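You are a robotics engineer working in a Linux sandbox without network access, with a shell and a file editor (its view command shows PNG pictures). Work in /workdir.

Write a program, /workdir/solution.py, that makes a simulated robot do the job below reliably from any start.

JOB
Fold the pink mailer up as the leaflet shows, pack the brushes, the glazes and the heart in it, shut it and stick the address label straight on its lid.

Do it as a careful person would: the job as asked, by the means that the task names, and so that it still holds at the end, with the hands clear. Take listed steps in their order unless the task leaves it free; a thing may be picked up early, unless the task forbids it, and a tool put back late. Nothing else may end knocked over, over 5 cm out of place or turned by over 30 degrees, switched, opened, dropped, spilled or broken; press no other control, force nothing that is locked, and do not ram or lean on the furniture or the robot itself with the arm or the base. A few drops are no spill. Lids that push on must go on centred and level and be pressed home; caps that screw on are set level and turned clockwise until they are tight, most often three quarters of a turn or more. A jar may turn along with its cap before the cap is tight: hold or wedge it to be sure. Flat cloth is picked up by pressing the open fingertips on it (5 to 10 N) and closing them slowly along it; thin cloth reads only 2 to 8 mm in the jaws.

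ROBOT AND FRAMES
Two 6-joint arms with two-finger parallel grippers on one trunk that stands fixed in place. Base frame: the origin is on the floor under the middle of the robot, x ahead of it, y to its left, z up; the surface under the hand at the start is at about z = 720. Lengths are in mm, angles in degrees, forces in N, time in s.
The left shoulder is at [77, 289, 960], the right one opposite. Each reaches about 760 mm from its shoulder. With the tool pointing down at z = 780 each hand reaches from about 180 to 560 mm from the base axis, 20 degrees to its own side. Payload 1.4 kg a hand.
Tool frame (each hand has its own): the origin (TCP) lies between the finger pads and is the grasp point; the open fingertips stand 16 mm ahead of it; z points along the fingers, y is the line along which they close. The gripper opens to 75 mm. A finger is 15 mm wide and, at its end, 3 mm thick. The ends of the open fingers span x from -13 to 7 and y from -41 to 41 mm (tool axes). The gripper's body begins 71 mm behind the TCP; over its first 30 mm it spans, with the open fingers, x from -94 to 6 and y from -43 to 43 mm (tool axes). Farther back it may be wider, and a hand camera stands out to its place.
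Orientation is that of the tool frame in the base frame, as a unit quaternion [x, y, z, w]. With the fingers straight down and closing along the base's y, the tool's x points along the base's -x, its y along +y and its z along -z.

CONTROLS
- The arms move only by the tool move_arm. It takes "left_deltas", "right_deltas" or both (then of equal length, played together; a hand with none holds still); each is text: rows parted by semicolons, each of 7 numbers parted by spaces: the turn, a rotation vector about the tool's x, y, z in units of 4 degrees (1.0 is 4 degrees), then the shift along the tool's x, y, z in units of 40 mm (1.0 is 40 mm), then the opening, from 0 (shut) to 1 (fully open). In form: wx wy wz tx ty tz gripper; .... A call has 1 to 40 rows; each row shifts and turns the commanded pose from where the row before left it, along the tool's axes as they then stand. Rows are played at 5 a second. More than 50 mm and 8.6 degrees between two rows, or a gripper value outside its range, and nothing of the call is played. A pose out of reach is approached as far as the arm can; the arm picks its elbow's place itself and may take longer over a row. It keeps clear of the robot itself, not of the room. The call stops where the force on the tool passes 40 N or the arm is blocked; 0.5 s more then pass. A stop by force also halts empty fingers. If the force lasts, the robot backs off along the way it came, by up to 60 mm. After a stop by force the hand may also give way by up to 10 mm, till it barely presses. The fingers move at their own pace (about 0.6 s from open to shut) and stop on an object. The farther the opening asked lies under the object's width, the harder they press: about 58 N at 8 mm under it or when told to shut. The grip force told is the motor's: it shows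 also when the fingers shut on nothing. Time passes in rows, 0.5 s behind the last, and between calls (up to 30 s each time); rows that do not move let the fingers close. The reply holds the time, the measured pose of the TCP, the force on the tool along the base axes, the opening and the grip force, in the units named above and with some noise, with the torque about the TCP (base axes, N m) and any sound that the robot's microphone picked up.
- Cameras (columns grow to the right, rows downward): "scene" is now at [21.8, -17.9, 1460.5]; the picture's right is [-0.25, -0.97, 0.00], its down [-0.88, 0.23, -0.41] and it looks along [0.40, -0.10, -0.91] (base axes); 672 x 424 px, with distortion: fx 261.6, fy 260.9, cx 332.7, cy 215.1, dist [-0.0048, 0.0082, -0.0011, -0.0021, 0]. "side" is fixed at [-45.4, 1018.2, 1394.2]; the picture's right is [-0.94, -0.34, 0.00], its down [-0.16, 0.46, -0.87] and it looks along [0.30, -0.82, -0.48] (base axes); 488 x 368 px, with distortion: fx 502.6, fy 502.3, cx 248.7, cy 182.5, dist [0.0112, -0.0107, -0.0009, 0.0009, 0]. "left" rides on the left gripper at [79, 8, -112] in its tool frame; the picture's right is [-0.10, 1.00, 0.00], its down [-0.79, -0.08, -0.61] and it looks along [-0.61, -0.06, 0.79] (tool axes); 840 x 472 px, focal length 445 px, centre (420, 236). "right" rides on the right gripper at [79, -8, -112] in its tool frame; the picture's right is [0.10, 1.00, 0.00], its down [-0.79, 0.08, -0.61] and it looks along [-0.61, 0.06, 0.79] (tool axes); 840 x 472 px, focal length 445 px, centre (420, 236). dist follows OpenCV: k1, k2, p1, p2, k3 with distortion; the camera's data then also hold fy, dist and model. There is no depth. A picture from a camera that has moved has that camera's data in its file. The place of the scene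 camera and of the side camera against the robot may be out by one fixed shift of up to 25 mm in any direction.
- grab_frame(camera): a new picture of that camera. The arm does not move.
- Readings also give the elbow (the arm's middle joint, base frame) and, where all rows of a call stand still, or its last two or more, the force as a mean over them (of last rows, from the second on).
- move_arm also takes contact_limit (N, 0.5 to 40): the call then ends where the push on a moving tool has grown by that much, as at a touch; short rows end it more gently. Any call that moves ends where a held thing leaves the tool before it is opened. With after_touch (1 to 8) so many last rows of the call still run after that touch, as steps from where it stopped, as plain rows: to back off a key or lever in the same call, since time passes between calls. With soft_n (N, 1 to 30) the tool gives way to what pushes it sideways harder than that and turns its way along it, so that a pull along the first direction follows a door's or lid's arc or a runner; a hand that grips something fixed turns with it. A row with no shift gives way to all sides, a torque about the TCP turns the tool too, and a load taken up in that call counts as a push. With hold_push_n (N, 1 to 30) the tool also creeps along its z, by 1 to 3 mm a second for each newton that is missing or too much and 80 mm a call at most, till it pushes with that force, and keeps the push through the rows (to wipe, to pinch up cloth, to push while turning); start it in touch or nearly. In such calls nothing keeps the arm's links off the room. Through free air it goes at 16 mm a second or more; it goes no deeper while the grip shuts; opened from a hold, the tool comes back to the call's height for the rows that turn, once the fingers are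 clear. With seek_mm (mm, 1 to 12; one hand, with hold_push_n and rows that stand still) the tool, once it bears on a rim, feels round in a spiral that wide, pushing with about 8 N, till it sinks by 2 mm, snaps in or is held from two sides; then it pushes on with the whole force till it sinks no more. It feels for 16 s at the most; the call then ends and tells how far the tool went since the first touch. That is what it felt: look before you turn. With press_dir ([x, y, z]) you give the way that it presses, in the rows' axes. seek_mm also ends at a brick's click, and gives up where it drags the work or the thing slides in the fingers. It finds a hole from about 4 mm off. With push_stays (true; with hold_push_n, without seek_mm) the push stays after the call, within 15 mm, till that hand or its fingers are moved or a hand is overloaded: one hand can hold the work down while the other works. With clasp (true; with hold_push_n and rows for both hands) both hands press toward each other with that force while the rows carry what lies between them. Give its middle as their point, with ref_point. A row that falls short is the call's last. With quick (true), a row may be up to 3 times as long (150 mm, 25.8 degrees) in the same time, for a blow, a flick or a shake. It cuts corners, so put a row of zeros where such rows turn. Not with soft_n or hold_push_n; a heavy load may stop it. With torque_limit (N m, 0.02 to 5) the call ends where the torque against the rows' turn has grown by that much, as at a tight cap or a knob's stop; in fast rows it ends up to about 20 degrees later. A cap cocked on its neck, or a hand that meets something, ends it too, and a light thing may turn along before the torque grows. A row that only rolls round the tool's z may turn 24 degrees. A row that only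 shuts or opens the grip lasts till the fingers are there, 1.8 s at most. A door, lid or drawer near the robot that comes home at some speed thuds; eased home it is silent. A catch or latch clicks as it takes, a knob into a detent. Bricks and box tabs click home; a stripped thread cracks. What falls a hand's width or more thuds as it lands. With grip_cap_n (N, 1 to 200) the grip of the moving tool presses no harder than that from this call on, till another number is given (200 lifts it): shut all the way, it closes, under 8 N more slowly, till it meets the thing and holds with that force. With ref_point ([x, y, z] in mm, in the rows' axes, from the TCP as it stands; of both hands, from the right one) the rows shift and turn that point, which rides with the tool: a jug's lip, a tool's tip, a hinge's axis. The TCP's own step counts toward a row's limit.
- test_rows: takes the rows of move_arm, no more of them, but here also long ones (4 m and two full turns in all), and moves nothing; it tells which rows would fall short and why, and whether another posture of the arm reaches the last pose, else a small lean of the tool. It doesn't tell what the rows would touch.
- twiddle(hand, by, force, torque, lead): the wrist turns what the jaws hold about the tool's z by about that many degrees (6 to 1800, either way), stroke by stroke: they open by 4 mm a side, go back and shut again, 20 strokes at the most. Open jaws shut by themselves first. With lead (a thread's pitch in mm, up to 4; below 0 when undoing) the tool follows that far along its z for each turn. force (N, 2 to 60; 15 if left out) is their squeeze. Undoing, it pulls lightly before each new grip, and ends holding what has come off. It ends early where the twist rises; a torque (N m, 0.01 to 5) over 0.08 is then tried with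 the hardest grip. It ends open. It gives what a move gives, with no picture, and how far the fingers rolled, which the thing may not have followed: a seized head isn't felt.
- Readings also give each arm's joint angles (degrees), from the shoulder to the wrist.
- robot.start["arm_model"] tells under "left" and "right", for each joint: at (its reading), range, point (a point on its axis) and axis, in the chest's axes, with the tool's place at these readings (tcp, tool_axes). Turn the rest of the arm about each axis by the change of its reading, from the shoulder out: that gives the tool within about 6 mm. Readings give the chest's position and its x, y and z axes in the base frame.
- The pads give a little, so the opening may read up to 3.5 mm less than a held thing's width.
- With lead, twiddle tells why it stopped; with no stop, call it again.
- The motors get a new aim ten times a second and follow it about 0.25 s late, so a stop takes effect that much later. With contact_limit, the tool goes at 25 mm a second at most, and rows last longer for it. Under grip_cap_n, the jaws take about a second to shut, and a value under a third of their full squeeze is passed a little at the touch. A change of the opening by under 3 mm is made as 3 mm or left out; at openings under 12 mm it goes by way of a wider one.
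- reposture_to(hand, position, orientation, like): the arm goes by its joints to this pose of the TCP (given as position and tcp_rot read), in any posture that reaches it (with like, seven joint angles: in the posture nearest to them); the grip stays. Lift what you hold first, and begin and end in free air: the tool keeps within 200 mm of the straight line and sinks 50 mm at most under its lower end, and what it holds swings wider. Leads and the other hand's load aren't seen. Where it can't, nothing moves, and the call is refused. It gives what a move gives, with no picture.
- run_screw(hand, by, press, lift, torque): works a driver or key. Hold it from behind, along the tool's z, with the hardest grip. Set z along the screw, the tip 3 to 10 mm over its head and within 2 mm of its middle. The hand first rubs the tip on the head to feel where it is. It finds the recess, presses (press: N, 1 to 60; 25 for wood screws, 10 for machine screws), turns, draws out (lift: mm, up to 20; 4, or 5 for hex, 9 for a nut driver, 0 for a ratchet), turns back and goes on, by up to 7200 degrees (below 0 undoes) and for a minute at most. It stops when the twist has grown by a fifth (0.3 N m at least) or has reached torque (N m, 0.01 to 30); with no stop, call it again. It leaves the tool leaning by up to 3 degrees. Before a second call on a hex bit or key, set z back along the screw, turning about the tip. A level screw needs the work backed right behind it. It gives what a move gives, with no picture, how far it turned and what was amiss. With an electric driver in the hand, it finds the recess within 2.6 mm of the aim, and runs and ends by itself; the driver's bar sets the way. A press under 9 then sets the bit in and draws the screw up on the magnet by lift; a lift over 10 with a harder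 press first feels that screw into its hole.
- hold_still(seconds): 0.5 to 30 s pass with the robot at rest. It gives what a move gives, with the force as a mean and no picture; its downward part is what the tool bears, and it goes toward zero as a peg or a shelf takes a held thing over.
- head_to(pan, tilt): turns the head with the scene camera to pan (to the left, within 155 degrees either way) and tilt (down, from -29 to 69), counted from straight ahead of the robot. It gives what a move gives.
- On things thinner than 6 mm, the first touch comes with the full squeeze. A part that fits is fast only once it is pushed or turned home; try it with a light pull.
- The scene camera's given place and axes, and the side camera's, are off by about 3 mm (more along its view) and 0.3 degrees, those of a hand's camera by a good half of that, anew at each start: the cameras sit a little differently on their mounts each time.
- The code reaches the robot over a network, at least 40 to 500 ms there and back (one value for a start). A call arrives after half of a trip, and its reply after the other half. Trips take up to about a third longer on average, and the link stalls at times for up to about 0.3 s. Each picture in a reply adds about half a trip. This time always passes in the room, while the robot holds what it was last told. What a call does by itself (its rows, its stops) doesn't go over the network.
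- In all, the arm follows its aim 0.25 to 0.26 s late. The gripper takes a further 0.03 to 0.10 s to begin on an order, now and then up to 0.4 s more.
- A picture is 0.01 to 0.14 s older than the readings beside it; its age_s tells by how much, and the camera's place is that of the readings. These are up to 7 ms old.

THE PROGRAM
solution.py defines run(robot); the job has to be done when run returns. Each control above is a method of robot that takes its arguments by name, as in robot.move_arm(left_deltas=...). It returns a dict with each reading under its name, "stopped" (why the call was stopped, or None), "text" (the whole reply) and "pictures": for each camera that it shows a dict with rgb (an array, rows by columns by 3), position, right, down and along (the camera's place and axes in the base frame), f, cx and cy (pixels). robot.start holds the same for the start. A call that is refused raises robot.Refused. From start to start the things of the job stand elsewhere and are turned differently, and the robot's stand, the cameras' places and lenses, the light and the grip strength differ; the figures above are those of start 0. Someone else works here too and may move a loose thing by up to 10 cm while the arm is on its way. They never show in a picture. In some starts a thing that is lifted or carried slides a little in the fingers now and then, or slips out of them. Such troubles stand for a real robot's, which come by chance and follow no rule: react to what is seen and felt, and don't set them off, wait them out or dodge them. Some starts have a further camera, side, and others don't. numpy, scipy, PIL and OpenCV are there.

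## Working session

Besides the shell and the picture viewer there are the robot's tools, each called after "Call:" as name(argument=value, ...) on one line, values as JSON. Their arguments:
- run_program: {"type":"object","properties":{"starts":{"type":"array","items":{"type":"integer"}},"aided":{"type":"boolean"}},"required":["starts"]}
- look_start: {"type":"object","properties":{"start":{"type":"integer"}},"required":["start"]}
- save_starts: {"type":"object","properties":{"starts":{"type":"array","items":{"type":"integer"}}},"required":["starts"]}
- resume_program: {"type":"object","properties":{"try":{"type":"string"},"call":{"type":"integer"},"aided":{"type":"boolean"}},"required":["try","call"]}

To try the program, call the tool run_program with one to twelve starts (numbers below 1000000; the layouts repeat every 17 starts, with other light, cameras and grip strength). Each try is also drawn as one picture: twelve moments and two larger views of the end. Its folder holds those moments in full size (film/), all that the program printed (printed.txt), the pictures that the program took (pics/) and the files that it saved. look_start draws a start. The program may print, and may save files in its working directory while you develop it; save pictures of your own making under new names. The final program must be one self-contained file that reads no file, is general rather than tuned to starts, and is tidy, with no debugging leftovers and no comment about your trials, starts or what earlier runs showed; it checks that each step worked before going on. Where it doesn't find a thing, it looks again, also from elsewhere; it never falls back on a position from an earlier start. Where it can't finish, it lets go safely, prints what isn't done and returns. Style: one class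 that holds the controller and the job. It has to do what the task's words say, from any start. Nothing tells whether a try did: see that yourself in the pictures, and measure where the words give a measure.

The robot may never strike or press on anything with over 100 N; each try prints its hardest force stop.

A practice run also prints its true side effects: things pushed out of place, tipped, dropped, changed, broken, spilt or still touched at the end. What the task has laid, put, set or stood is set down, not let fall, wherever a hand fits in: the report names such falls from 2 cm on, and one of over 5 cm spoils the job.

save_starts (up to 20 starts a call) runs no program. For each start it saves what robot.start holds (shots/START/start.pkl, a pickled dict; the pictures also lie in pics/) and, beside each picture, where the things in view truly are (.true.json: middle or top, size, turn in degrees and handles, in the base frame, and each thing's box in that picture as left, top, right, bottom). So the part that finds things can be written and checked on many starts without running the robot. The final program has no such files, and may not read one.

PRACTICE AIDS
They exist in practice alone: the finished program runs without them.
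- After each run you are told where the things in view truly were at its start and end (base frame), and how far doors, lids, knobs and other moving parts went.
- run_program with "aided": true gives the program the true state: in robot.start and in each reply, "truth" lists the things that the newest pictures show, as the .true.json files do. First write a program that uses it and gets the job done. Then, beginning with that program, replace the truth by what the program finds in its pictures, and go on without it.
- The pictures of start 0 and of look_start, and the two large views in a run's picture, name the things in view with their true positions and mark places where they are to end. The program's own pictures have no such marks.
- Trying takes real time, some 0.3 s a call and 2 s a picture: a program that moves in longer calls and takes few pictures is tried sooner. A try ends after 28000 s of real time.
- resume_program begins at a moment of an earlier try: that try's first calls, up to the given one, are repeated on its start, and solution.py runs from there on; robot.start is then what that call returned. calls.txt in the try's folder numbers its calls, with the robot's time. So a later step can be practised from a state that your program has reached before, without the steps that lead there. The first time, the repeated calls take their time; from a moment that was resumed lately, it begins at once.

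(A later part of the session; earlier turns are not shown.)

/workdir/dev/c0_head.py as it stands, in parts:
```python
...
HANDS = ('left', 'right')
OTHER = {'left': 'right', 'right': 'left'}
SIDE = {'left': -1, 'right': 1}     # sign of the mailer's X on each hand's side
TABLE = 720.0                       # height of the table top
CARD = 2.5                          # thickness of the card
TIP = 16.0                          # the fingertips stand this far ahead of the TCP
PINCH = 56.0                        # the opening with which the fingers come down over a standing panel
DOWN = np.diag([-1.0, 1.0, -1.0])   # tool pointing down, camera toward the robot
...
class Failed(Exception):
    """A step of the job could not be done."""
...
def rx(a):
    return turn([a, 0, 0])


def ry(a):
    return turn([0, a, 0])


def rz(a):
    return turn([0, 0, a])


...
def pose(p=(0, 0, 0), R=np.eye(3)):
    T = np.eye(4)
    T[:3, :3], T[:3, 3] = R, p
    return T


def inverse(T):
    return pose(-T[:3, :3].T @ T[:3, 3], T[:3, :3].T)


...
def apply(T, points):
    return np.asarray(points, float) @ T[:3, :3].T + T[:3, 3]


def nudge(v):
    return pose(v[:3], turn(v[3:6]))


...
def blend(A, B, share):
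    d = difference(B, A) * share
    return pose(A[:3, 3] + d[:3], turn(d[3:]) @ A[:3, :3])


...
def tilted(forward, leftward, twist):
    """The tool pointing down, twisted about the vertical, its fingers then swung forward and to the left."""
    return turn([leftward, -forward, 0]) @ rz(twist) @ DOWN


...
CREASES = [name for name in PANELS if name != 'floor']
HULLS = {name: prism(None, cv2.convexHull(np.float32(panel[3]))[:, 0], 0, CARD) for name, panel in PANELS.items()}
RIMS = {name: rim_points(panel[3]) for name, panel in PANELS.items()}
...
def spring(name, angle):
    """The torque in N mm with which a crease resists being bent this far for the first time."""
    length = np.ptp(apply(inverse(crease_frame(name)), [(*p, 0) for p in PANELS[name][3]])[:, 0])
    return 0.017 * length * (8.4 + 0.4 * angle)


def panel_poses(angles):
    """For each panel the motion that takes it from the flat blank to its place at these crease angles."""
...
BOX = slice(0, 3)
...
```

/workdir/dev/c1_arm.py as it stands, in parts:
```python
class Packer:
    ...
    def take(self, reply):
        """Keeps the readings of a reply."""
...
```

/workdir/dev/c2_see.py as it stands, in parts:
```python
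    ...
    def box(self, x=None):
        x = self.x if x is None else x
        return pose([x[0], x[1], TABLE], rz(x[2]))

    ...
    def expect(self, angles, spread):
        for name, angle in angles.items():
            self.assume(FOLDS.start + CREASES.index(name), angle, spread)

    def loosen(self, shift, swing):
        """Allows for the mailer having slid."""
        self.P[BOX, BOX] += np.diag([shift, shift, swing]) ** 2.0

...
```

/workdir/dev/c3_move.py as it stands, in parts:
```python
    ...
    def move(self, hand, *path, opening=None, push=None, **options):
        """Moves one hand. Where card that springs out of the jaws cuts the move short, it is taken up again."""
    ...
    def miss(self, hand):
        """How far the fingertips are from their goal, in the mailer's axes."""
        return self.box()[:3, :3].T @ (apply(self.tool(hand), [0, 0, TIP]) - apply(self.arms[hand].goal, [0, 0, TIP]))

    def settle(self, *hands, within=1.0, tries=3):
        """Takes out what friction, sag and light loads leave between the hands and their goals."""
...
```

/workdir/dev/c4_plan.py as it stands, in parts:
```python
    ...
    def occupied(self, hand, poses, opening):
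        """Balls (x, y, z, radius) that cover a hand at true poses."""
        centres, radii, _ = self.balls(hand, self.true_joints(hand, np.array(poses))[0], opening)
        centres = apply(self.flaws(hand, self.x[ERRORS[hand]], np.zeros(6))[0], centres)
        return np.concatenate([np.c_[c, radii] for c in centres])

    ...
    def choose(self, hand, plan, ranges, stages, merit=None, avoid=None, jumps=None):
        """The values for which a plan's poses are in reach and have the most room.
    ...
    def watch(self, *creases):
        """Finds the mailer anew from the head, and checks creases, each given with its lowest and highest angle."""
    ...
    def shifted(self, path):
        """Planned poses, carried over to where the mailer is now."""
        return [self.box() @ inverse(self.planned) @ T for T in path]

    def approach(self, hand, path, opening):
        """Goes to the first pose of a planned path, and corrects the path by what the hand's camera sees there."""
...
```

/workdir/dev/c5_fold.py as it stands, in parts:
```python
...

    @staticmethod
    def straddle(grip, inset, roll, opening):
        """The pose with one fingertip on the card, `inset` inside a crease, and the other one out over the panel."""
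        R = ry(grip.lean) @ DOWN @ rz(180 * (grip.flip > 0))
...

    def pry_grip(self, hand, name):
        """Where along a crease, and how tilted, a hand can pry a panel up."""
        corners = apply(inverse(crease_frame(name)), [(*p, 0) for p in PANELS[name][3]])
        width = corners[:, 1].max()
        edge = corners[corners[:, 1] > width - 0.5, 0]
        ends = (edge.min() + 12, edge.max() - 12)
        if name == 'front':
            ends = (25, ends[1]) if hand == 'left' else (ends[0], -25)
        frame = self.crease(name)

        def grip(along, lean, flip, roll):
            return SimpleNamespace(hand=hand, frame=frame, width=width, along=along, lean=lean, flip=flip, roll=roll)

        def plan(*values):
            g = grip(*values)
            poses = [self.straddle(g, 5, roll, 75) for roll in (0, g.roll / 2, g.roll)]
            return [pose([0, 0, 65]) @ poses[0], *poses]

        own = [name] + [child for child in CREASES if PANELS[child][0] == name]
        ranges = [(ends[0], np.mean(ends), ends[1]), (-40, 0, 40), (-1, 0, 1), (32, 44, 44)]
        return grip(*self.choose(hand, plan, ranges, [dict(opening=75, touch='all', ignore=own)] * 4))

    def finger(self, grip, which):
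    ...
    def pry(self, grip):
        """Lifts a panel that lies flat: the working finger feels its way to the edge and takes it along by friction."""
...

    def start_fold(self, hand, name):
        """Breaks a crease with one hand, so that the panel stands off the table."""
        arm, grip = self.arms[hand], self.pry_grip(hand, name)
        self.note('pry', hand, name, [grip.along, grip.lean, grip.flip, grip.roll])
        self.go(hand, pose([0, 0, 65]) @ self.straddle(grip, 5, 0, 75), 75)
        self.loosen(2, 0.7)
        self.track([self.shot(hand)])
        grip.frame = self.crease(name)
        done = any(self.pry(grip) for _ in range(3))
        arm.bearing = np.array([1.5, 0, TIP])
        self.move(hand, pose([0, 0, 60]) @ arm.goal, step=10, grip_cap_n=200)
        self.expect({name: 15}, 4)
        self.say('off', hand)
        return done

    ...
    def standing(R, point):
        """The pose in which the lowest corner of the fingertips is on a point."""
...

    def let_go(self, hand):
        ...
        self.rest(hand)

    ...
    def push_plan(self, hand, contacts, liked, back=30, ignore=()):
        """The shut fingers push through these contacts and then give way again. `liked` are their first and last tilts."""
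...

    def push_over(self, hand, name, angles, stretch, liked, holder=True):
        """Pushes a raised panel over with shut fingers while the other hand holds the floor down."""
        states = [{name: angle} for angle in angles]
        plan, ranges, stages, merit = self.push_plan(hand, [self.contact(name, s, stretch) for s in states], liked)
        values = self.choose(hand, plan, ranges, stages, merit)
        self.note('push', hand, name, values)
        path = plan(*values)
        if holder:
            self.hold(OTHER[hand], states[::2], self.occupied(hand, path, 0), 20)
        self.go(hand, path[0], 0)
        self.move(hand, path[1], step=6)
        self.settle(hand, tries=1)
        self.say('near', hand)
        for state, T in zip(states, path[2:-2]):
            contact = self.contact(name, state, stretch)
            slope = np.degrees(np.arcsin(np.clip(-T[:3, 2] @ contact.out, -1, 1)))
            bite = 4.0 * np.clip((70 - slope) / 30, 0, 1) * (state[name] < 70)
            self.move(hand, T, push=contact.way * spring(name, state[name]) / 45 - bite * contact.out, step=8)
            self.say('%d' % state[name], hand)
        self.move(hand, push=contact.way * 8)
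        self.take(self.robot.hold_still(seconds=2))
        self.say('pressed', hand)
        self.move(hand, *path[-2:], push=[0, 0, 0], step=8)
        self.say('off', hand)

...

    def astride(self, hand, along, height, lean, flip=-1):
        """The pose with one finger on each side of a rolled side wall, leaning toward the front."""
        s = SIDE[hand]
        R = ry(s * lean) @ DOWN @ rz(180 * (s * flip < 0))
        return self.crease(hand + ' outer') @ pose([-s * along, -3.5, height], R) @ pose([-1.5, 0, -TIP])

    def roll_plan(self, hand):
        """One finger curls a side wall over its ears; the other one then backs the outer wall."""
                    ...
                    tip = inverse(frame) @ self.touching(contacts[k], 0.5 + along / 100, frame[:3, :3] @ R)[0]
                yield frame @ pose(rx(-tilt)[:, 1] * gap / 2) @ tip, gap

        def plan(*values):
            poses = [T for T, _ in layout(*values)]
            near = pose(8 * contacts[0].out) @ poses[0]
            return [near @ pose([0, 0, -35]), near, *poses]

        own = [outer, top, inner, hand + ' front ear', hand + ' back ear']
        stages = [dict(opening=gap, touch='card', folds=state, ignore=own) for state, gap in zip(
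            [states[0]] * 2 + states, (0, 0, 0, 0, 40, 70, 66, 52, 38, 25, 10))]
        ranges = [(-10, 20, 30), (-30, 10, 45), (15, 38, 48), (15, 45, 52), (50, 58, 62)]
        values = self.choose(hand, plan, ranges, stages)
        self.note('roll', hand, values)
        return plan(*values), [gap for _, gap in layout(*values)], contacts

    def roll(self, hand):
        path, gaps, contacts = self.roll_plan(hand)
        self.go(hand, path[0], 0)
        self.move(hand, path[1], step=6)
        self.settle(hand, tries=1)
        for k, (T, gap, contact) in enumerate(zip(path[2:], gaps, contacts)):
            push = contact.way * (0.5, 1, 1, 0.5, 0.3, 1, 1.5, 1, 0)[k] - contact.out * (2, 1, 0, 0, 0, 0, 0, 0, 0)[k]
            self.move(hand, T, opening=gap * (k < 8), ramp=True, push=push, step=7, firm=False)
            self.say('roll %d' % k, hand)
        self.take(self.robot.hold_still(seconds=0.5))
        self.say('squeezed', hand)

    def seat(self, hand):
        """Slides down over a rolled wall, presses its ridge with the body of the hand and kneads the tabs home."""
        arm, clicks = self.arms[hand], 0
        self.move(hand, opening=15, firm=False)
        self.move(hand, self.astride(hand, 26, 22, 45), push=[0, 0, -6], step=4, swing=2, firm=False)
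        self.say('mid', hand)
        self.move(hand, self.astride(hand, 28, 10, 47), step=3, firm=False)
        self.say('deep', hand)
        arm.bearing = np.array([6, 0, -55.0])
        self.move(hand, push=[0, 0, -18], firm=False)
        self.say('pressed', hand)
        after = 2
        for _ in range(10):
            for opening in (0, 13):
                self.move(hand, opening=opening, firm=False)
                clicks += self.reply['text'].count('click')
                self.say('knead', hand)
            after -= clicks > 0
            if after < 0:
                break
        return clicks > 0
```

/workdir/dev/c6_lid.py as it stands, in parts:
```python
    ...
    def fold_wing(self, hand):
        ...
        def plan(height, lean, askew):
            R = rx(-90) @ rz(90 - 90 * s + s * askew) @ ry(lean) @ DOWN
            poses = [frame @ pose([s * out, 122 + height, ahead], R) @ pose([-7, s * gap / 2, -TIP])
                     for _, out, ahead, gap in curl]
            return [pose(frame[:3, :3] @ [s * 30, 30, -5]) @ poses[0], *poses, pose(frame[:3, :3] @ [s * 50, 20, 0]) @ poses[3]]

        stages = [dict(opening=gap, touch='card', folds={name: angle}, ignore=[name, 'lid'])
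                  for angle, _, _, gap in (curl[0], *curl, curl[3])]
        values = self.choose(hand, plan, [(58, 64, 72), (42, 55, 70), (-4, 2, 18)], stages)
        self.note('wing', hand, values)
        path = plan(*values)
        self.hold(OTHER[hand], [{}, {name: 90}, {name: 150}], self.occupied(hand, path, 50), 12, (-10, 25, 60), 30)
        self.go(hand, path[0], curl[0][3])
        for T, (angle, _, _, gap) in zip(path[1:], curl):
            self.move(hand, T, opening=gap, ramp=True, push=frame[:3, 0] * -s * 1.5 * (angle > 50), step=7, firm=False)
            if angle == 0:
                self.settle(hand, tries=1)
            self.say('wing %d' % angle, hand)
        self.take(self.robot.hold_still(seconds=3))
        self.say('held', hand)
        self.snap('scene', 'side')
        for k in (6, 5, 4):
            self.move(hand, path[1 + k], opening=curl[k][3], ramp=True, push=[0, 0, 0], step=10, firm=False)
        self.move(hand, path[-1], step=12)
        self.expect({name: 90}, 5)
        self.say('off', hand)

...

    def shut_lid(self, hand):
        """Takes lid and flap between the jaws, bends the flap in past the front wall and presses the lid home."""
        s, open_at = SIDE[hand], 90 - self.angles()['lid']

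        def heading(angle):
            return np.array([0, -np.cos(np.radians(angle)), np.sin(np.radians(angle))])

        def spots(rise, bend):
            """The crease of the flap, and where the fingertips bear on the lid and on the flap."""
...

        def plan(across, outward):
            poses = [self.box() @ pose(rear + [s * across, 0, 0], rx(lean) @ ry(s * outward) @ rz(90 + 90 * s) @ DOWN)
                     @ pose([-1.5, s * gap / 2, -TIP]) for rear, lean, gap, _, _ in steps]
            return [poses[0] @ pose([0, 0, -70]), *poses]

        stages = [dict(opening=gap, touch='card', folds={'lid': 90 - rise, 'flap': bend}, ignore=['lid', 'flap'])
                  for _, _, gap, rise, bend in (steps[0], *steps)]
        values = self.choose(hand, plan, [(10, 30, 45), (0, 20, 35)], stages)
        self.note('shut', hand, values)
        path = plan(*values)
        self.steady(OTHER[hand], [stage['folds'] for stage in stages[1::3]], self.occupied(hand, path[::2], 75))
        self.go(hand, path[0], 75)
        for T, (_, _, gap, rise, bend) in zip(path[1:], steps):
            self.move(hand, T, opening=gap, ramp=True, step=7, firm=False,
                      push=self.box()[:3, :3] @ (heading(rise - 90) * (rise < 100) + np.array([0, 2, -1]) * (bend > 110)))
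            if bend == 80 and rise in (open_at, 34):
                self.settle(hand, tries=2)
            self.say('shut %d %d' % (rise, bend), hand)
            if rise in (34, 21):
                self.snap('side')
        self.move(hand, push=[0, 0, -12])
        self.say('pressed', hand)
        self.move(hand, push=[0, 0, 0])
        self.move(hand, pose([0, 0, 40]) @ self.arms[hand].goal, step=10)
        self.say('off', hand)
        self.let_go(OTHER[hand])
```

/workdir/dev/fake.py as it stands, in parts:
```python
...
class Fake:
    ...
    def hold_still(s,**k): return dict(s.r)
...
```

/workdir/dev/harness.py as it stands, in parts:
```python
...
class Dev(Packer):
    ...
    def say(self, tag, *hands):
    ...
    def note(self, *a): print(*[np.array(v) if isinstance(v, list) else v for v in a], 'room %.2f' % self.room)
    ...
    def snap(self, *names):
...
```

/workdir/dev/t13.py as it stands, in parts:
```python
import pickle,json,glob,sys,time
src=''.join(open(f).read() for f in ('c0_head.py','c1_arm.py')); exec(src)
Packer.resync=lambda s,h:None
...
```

```bash
cd /workdir/dev && python3 - <<'E'
s=open('c5_fold.py').read()
def cut(s,a,b,new):
    i=s.index(a); k=s.index(b,i) if b else len(s)
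    return s[:i]+new+s[k:]
s=s.replace('''        return grip(*self.choose(hand, plan, ranges, [dict(opening=75, touch='all', ignore=own)] * 4))
''','''        return grip(*self.choose(hand, plan, ranges, [dict(opening=75, touch='all', ignore=own)] * 4, merit))
''').replace('''        own = [name] + [child''','''        def merit(along, *_):
            return (apply(frame, [along, width + 8, 0])[0] - self.edge) / 8

        own = [name] + [child''').replace("SimpleNamespace(hand=hand, frame=frame,","SimpleNamespace(hand=hand, name=name, frame=frame,")
s=cut(s,'    def start_fold(','    @staticmethod\n    def standing','''    def start_fold(self, grip):
        """Breaks a crease with one hand, so that the panel stands off the table."""
        hand, arm = grip.hand, self.arms[grip.hand]
        self.approach(hand, [pose([0, 0, 65]) @ self.straddle(grip, 5, 0, 75)], 75)
        grip.frame = self.crease(grip.name)
        done = any(self.pry(grip) for _ in range(3))
        arm.bearing = np.array([1.5, 0, TIP])
        self.move(hand, pose([0, 0, 60]) @ arm.goal, step=10, grip_cap_n=200)
        self.loosen(3, 1)
        self.expect({grip.name: 15 if done else 4}, 3)
        self.say('pried', hand)
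        if not done:
            raise Failed(f'the {grip.name} does not come off the table')

    def lift_inner_wall(self, hand):
        grip = self.pry_grip(hand, hand + ' inner')
        yield
        self.start_fold(grip)
        self.rest(hand)

    def floor_hold(self, hand, states, avoid, span, force=14, opening=60):
        """Plans how open fingers press the floor down, clear of the panels in these states and of the other hand."""
        def plan(x, y, heading, lean):
            T = self.standing(rz(heading) @ tilted(lean, 0, 0), apply(self.box(), [x, y, CARD]))
            return [pose([0, 0, 30]) @ T] + [T] * len(states)

        s = SIDE[hand]
        ranges = [np.sort(np.multiply(span, s)), (-35, 0, 35), (-150, 50 * s, 150), (-45, 10, 55)]
        stages = [dict(opening=opening, folds=states[0])] + [dict(opening=opening, touch='all', folds=s) for s in states]
        path = plan(*self.choose(hand, plan, ranges, stages, avoid=avoid))
        return SimpleNamespace(hand=hand, path=path[:2], opening=opening, force=force)

    def wall_hold(self, hand, states, avoid):
        """Plans how shut fingertips hold the tray down on top of a side wall, out of the lid's way."""
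        s = SIDE[hand]

        def plan(along, lean):
            T = self.box() @ pose([s * 95, along, 65.5], ry(s * lean) @ rz(90) @ DOWN) @ pose([-1.5, s * 1.5, -TIP])
            return [pose([0, 0, 30]) @ T] + [T] * len(states)

        stages = [dict(opening=0, touch='card')] + [dict(opening=0, touch='card', folds=s, ignore=WALL[hand]) for s in states]
        path = plan(*self.choose(hand, plan, [(-35, -10, 20), (28, 42, 58)], stages, avoid=avoid))
        return SimpleNamespace(hand=hand, path=path[:2], opening=0, force=11)

    def hold(self, holder):
        above, T = self.shifted(holder.path)
        self.go(holder.hand, above, holder.opening)
        if holder.opening == 0:
            self.move(holder.hand, pose([0, 0, 4]) @ T, step=8)
            self.settle(holder.hand)
        self.move(holder.hand, T, step=6)
        self.move(holder.hand, push=[0, 0, -holder.force])
        self.say('holds', holder.hand)

''')
s=cut(s,'    def push_over(','    def astride(','''    def overfold(self, hand, name):
        """Pries a back ear or the front wall up, and pushes it far over while the other hand holds the floor down."""
        s, begun = SIDE[hand], self.angles()[name]
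        if name == 'front':
            angles, rest, span = (30, 50, 70, 90, 110, 125, 141), 78, (-20, 50, 160)
            stretch, liked = [(20 * s, -121.9), (70 * s, -121.9)], [(-10 * s, 25), (-15 * s, 0)]
        else:
            angles, rest, span = (35, 60, 90, 120, 145, 168), 95, (-20, 50, 70)
            stretch, liked = [(s * 150, 76), (s * 150, 94)], [(-35 * s, 0), (0, 0)]
        grip = self.pry_grip(hand, name) if begun < 9 else None
        states = [{name: angle} for angle in (max(begun, 15), *[a for a in angles if a > begun + 8])]
        plan, ranges, stages, merit = self.push_plan(hand, [self.contact(name, state, stretch) for state in states], liked)
        path = plan(*self.choose(hand, plan, ranges, stages, merit))
        holder = self.floor_hold(OTHER[hand], states[::2], self.occupied(hand, path, 0), span, 20)
        yield
        if grip:
            self.start_fold(grip)
        path = self.approach(hand, path, 0)
        self.hold(holder)
        self.move(hand, path[1], step=6)
        self.settle(hand, tries=1)
        self.say('near', hand)
        for state, T in zip(states, path[2:-2]):
            contact = self.contact(name, state, stretch)
            slope = np.degrees(np.arcsin(np.clip(-T[:3, 2] @ contact.out, -1, 1)))
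            bite = 4.0 * np.clip((70 - slope) / 30, 0, 1) * (state[name] < 70)
            self.move(hand, T, push=contact.way * spring(name, state[name]) / 45 - bite * contact.out, step=8)
            self.say('push %d' % state[name], hand)
        self.move(hand, push=contact.way * 8)
        self.take(self.robot.hold_still(seconds=2))
        self.say('pressed', hand)
        self.move(hand, *path[-2:], push=[0, 0, 0], step=8)
        self.expect({name: rest}, 6)
        self.rest(hand)
        self.let_go(holder.hand)
        self.watch((name, 0, 110))

    def pinch_path(self, hand, name, states, ignore=(), before=None):
        """The poses in which the fingers come down over a panel, take it by its faces and lead it through these states."""
        before = before or {}
        frames = [state.get('box', self.box()) @ panel_poses({**self.angles(), **state})[name] for state in (before, *states)]

        def plan(u, v, angle, flip, askew, tipped):
            pads = pose([u, v, CARD / 2], rz(angle) @ ry(90) @ rz(90 if flip > 0 else -90))
            tool = pose([2, 0, 10 - TIP])
            over = frames[0] @ pads @ nudge([0, 0, 0, tipped, 0, askew]) @ tool
            return [over @ pose([0, 0, -45]), over] + [frame @ pads @ tool for frame in frames[1:]]

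        stages = [dict(opening=PINCH, folds=before)] * 2 + [
            dict(opening=CARD, touch='card', folds=state, ignore=[name, *ignore]) for state in states]
        return plan(*self.choose(hand, plan, [*self.pads(hand, name), (-1, 0, 1), (-40, 0, 40), (-20, 0, 20)], stages))

    @staticmethod
    def pads(hand, name):
        """The ranges of place and direction, in the flat blank, in which the fingers can take a panel."""
        s = SIDE.get(name.split()[0], SIDE[hand])
        across, along, heading = {
            'back ear': ((133, 136, 139), (88, 96, 103), np.multiply((-30, 15, 70), s) + 90 + 90 * s),
            'front ear': ((130, 136, 140), (-108, -104, -100), (40, 90, 140)),
            'front': ((25, 45, 55), (-114, -110, -106), (50, 90, 130)),
            'flap': ((-20, 35, 58), (276, 282, 286), (-125, -90, -55))}[name.split(maxsplit=1)[-1]]
        return np.sort(np.multiply(across, s)), along, np.sort(heading)

    def pinch(self, hand, name, path):
        """Takes a panel between the fingers, from the first pose of a path on."""
        self.move(hand, path[1], step=8)
        self.move(hand, path[2], opening=10, ramp=True, step=4, swing=6)
        self.settle(hand, tries=1)
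        self.move(hand, opening=0)
        self.say('pinched', hand)
        if not 0.6 < self.arms[hand].opening < 6:
            raise Failed(f'the fingers missed the {name}')

    def unpinch(self, hand):
        self.move(hand, opening=24, push=[0, 0, 0], firm=False)
        self.move(hand, self.arms[hand].goal @ pose([0, 0, -45]), step=10, firm=False)

    def swing(self, hand, name, states, rests):
        """Bends a front ear or the flap far round by its faces, and back to about where it will rest."""
        path = self.pinch_path(hand, name, states, ['front'] * ('ear' in name))
        avoid, holder = self.occupied(hand, path, PINCH), None
        if name == 'flap':
            holder = self.wall_hold(OTHER[hand], states[::3], avoid)
        elif not self.carrier:
            holder = self.floor_hold(OTHER[hand], states[::2], avoid, (0, 90, 160))
        yield
        path = self.approach(hand, path, PINCH)
        if holder:
            self.hold(holder)
        self.pinch(hand, name, path)
        for state, T in zip(states[1:], path[3:]):
            self.move(hand, T, step=8, swing=6)
            self.say('swing %d' % state[name], hand)
            if state[name] == max(other[name] for other in states):
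                self.take(self.robot.hold_still(seconds=4))
        self.unpinch(hand)
        self.expect(rests, 5)
        self.rest(hand)
        if holder:
            self.let_go(holder.hand)
        self.watch((name, 0, 110))

    def fold_front_ear(self, hand):
        name, front = hand + ' front ear', self.angles()['front']
        angles = [a for a in (35, 70, 100, 130) if a > self.angles()[name] - 25]
        return self.swing(hand, name, [{name: a, 'front': max(front, 86)} for a in (*angles, 162, 125, 92)], {name: 90})

    def handles(self):
        """The hands, and the standing panels, by which the mailer can be dragged."""
        folds = self.angles()
        if self.carrier:
            return [(self.carrier, None)]
        if max(folds['left outer'], folds['right outer']) > 80:
            return [(hand, 'front') for hand in HANDS if folds['lid'] < 30]
        return [(hand, side + ' back ear') for hand, side in (('right', 'right'), ('left', 'left'), ('right', 'left'), ('left', 'right'))
                if folds[side + ' back ear'] > 70]

    def drag(self, place, hand, name):
        """Slides the mailer to a place by a standing panel or, without one, by what the hand holds already."""
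        arm, start = self.arms[hand], self.box()
        boxes = [blend(start, self.box(place), share) for share in np.linspace(0, 1, 4)]
        if name:
            path = self.pinch_path(hand, name, [{'box': box} for box in boxes])
        else:
            path = [box @ inverse(start) @ arm.goal for box in boxes[:1] * 2 + boxes]
        yield
        push = arm.push
        if name:
            path = self.approach(hand, path, PINCH)
            self.pinch(hand, name, path)
        self.move(hand, push=[0, 0, 0])
        self.move(hand, *path[3:], step=10, swing=3)
        self.settle(hand)
        self.x[BOX] += place - [*start[:2, 3], np.degrees(np.arctan2(start[1, 0], start[0, 0]))]
        self.say('dragged', hand)
        if name:
            self.unpinch(hand)
            self.rest(hand)
        else:
            self.move(hand, push=push)
        self.loosen(4, 2)
        self.watch()

    def raise_back(self, hand):
        """Raises the back wall by one of its ears, in two goes, and then holds the mailer down by that ear."""
        name, begun = hand + ' back ear', self.angles()['back']
        goes = [(begun, 64), (30, 90)] if begun < 22 else [(begun, 90)]
        paths = [self.pinch_path(hand, name, [{'back': a, name: 92} for a in np.linspace(*go, 5)], before={'back': go[0]})
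                 for go in goes]
        holder = self.floor_hold(OTHER[hand], [{}, {'back': 45}, {'back': 90}],
                                 self.occupied(hand, [T for path in paths for T in path], PINCH), (110, 150, 165), 10)
        yield
        for k, path in enumerate(paths):
            path = self.approach(hand, path, PINCH)
            if k == 0:
                self.hold(holder)
            self.pinch(hand, name, path)
            self.move(hand, *path[3:], push=[0, 0, -2], step=6)
            self.say('raised', hand)
            if k < len(paths) - 1:
                self.move(hand, path[5], path[4], step=6)
                self.unpinch(hand)
                self.expect({'back': 30, name: 93}, 4)
        crease = self.crease('back')
        self.move(hand, crease @ pose(R=rx(6)) @ inverse(crease) @ path[-1], push=[0, 0, -12], step=3)
        self.expect({'back': 89, name: 92}, 2)
        self.carrier = hand
        self.say('down', hand)
        self.let_go(holder.hand)
        self.watch(('back', 0, 96))

''')
s=s.replace("own = [outer, top, inner, hand + ' front ear', hand + ' back ear']\n        stages","stages").replace("folds=state, ignore=own) for state, gap in zip(","folds=state, ignore=WALL[hand]) for state, gap in zip(")
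s=s.replace("return [near @ pose([0, 0, -35]), near, *poses]\n","return [near @ pose([0, 0, -35]), near, *poses, self.astride(hand, 28, 10, 47)]\n")
s=s.replace("        ranges = [(-10, 20, 30), (-30, 10, 45)","        stages.append(dict(opening=13, touch='card', folds=states[-1], ignore=[*WALL[hand], 'front']))\n        ranges = [(-10, 20, 30), (-30, 10, 45)")
s=s.replace("        self.note('roll', hand, values)\n","")
s=cut(s,'    def roll(self','    def seat(','''    def roll(self, hand):
        """Rolls a side wall over its ears till its tabs click. That hand then takes over holding the mailer."""
        path, gaps, contacts = self.roll_plan(hand)
        holder = None if self.carrier else self.wall_hold(OTHER[hand], [{}], self.occupied(hand, path, 50))
        yield
        path = self.approach(hand, path, 0)
        if holder:
            self.hold(holder)
        self.move(hand, path[1], step=6)
        self.settle(hand, tries=1)
        for k, (T, gap, contact) in enumerate(zip(path[2:], gaps, contacts)):
            push = contact.way * (0.5, 1, 1, 0.5, 0.3, 1, 1.5, 1, 0)[k] - contact.out * (2, 1, 0, 0, 0, 0, 0, 0, 0)[k]
            self.move(hand, T, opening=gap * (k < 8), ramp=True, push=push, step=7, firm=False)
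            self.say('roll %d' % k, hand)
        self.take(self.robot.hold_still(seconds=0.5))
        self.say('squeezed', hand)
        if not (4 < self.arms[hand].opening < 22 and self.seat(hand)):
            self.expect({hand + ' outer': 20, hand + ' top': 10, hand + ' inner': 45}, 15)
            raise Failed(f'the tabs of the {hand} wall do not click')
        self.expect({name: 90 for name in WALL[hand]}, 1.5)
        self.expect({'front': 89, 'back': 89}, 1.5)
        self.move(hand, opening=0, push=[0, 0, -12], firm=False)
        self.withdraw(OTHER[hand])
        self.carrier = hand

    def withdraw(self, hand):
        """Takes a hand off whatever it holds or presses, and away."""
        arm = self.arms[hand]
        self.move(hand, opening=min(75, arm.opening + 26), push=[0, 0, 0], firm=False, grip_cap_n=200)
        arm.bearing = np.array([1.5, 0, TIP])
        if arm.goal[2, 3] < TABLE + 200:
            self.move(hand, pose([0, 0, 30]) @ arm.goal @ pose([0, 0, -45]), step=10, firm=False)
        self.carrier = None if self.carrier == hand else self.carrier
        self.rest(hand)

''')
open('c5_fold.py','w').write(s)
s=open('c0_head.py').read()
s=s.replace("HULLS = {","WALL = {hand: [f'{hand} {part}' for part in ('outer', 'top', 'inner', 'front ear', 'back ear')] for hand in HANDS}\nHULLS = {")
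open('c0_head.py','w').write(s)

s=open('c6_lid.py').read()
s=cut(s,"        values = self.choose(hand, plan, [(58, 64, 72)","        for T, (angle, _, _, gap)","""        path = plan(*self.choose(hand, plan, [(58, 64, 72), (42, 55, 70), (-4, 2, 18)], stages))
        holder = self.floor_hold(OTHER[hand], [{}, {name: 90}, {name: 150}], self.occupied(hand, path, 50), (-10, 25, 60), 12, 30)
        yield
        path = self.approach(hand, path, curl[0][3])
        self.hold(holder)
""")
s=s.replace("        self.snap('scene', 'side')\n","")
s=cut(s,"        self.expect({name: 90}, 5)","    def shut_lid","""        self.expect({name: 86}, 5)
        self.rest(hand)
        self.let_go(holder.hand)
        self.watch((name, 0, 110))

    def fold_flap(self, hand):
        states = ((20, 0), (50, -16), (75, -32), (100, -48), (122, -60), (148, -72), (118, -55), (85, -38))
        return self.swing(hand, 'flap', [{'flap': flap, 'lid': lid} for flap, lid in states], {'flap': 81, 'lid': -32})

""")
s=cut(s,"        values = self.choose(hand, plan, [(10, 30, 45)","        for T, (_, _, gap, rise","""        path = plan(*self.choose(hand, plan, [(10, 30, 45), (0, 20, 35)], stages))
        holder = self.wall_hold(OTHER[hand], [stage['folds'] for stage in stages[1::3]], self.occupied(hand, path[::2], 75))
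        yield
        path = self.approach(hand, path, 75)
        self.hold(holder)
""")
s=s.replace("""            if rise in (34, 21):
                self.snap('side')
""","")
s=cut(s,"        self.move(hand, push=[0, 0, 0])\n        self.move(hand, pose([0, 0, 40])",None,"""        home = self.miss(hand)[2] < 6
        self.move(hand, push=[0, 0, 0])
        self.move(hand, pose([0, 0, 40]) @ self.arms[hand].goal, step=10)
        self.expect({'lid': 90 if home else 55, 'flap': 89}, 1 if home else 15)
        self.rest(hand)
        self.let_go(holder.hand)
        self.watch(('lid', -30, 90))
""")
open('c6_lid.py','w').write(s)
E
grep -n "def \|yield" c5_fold.py | wc -l
```

```text
50
```

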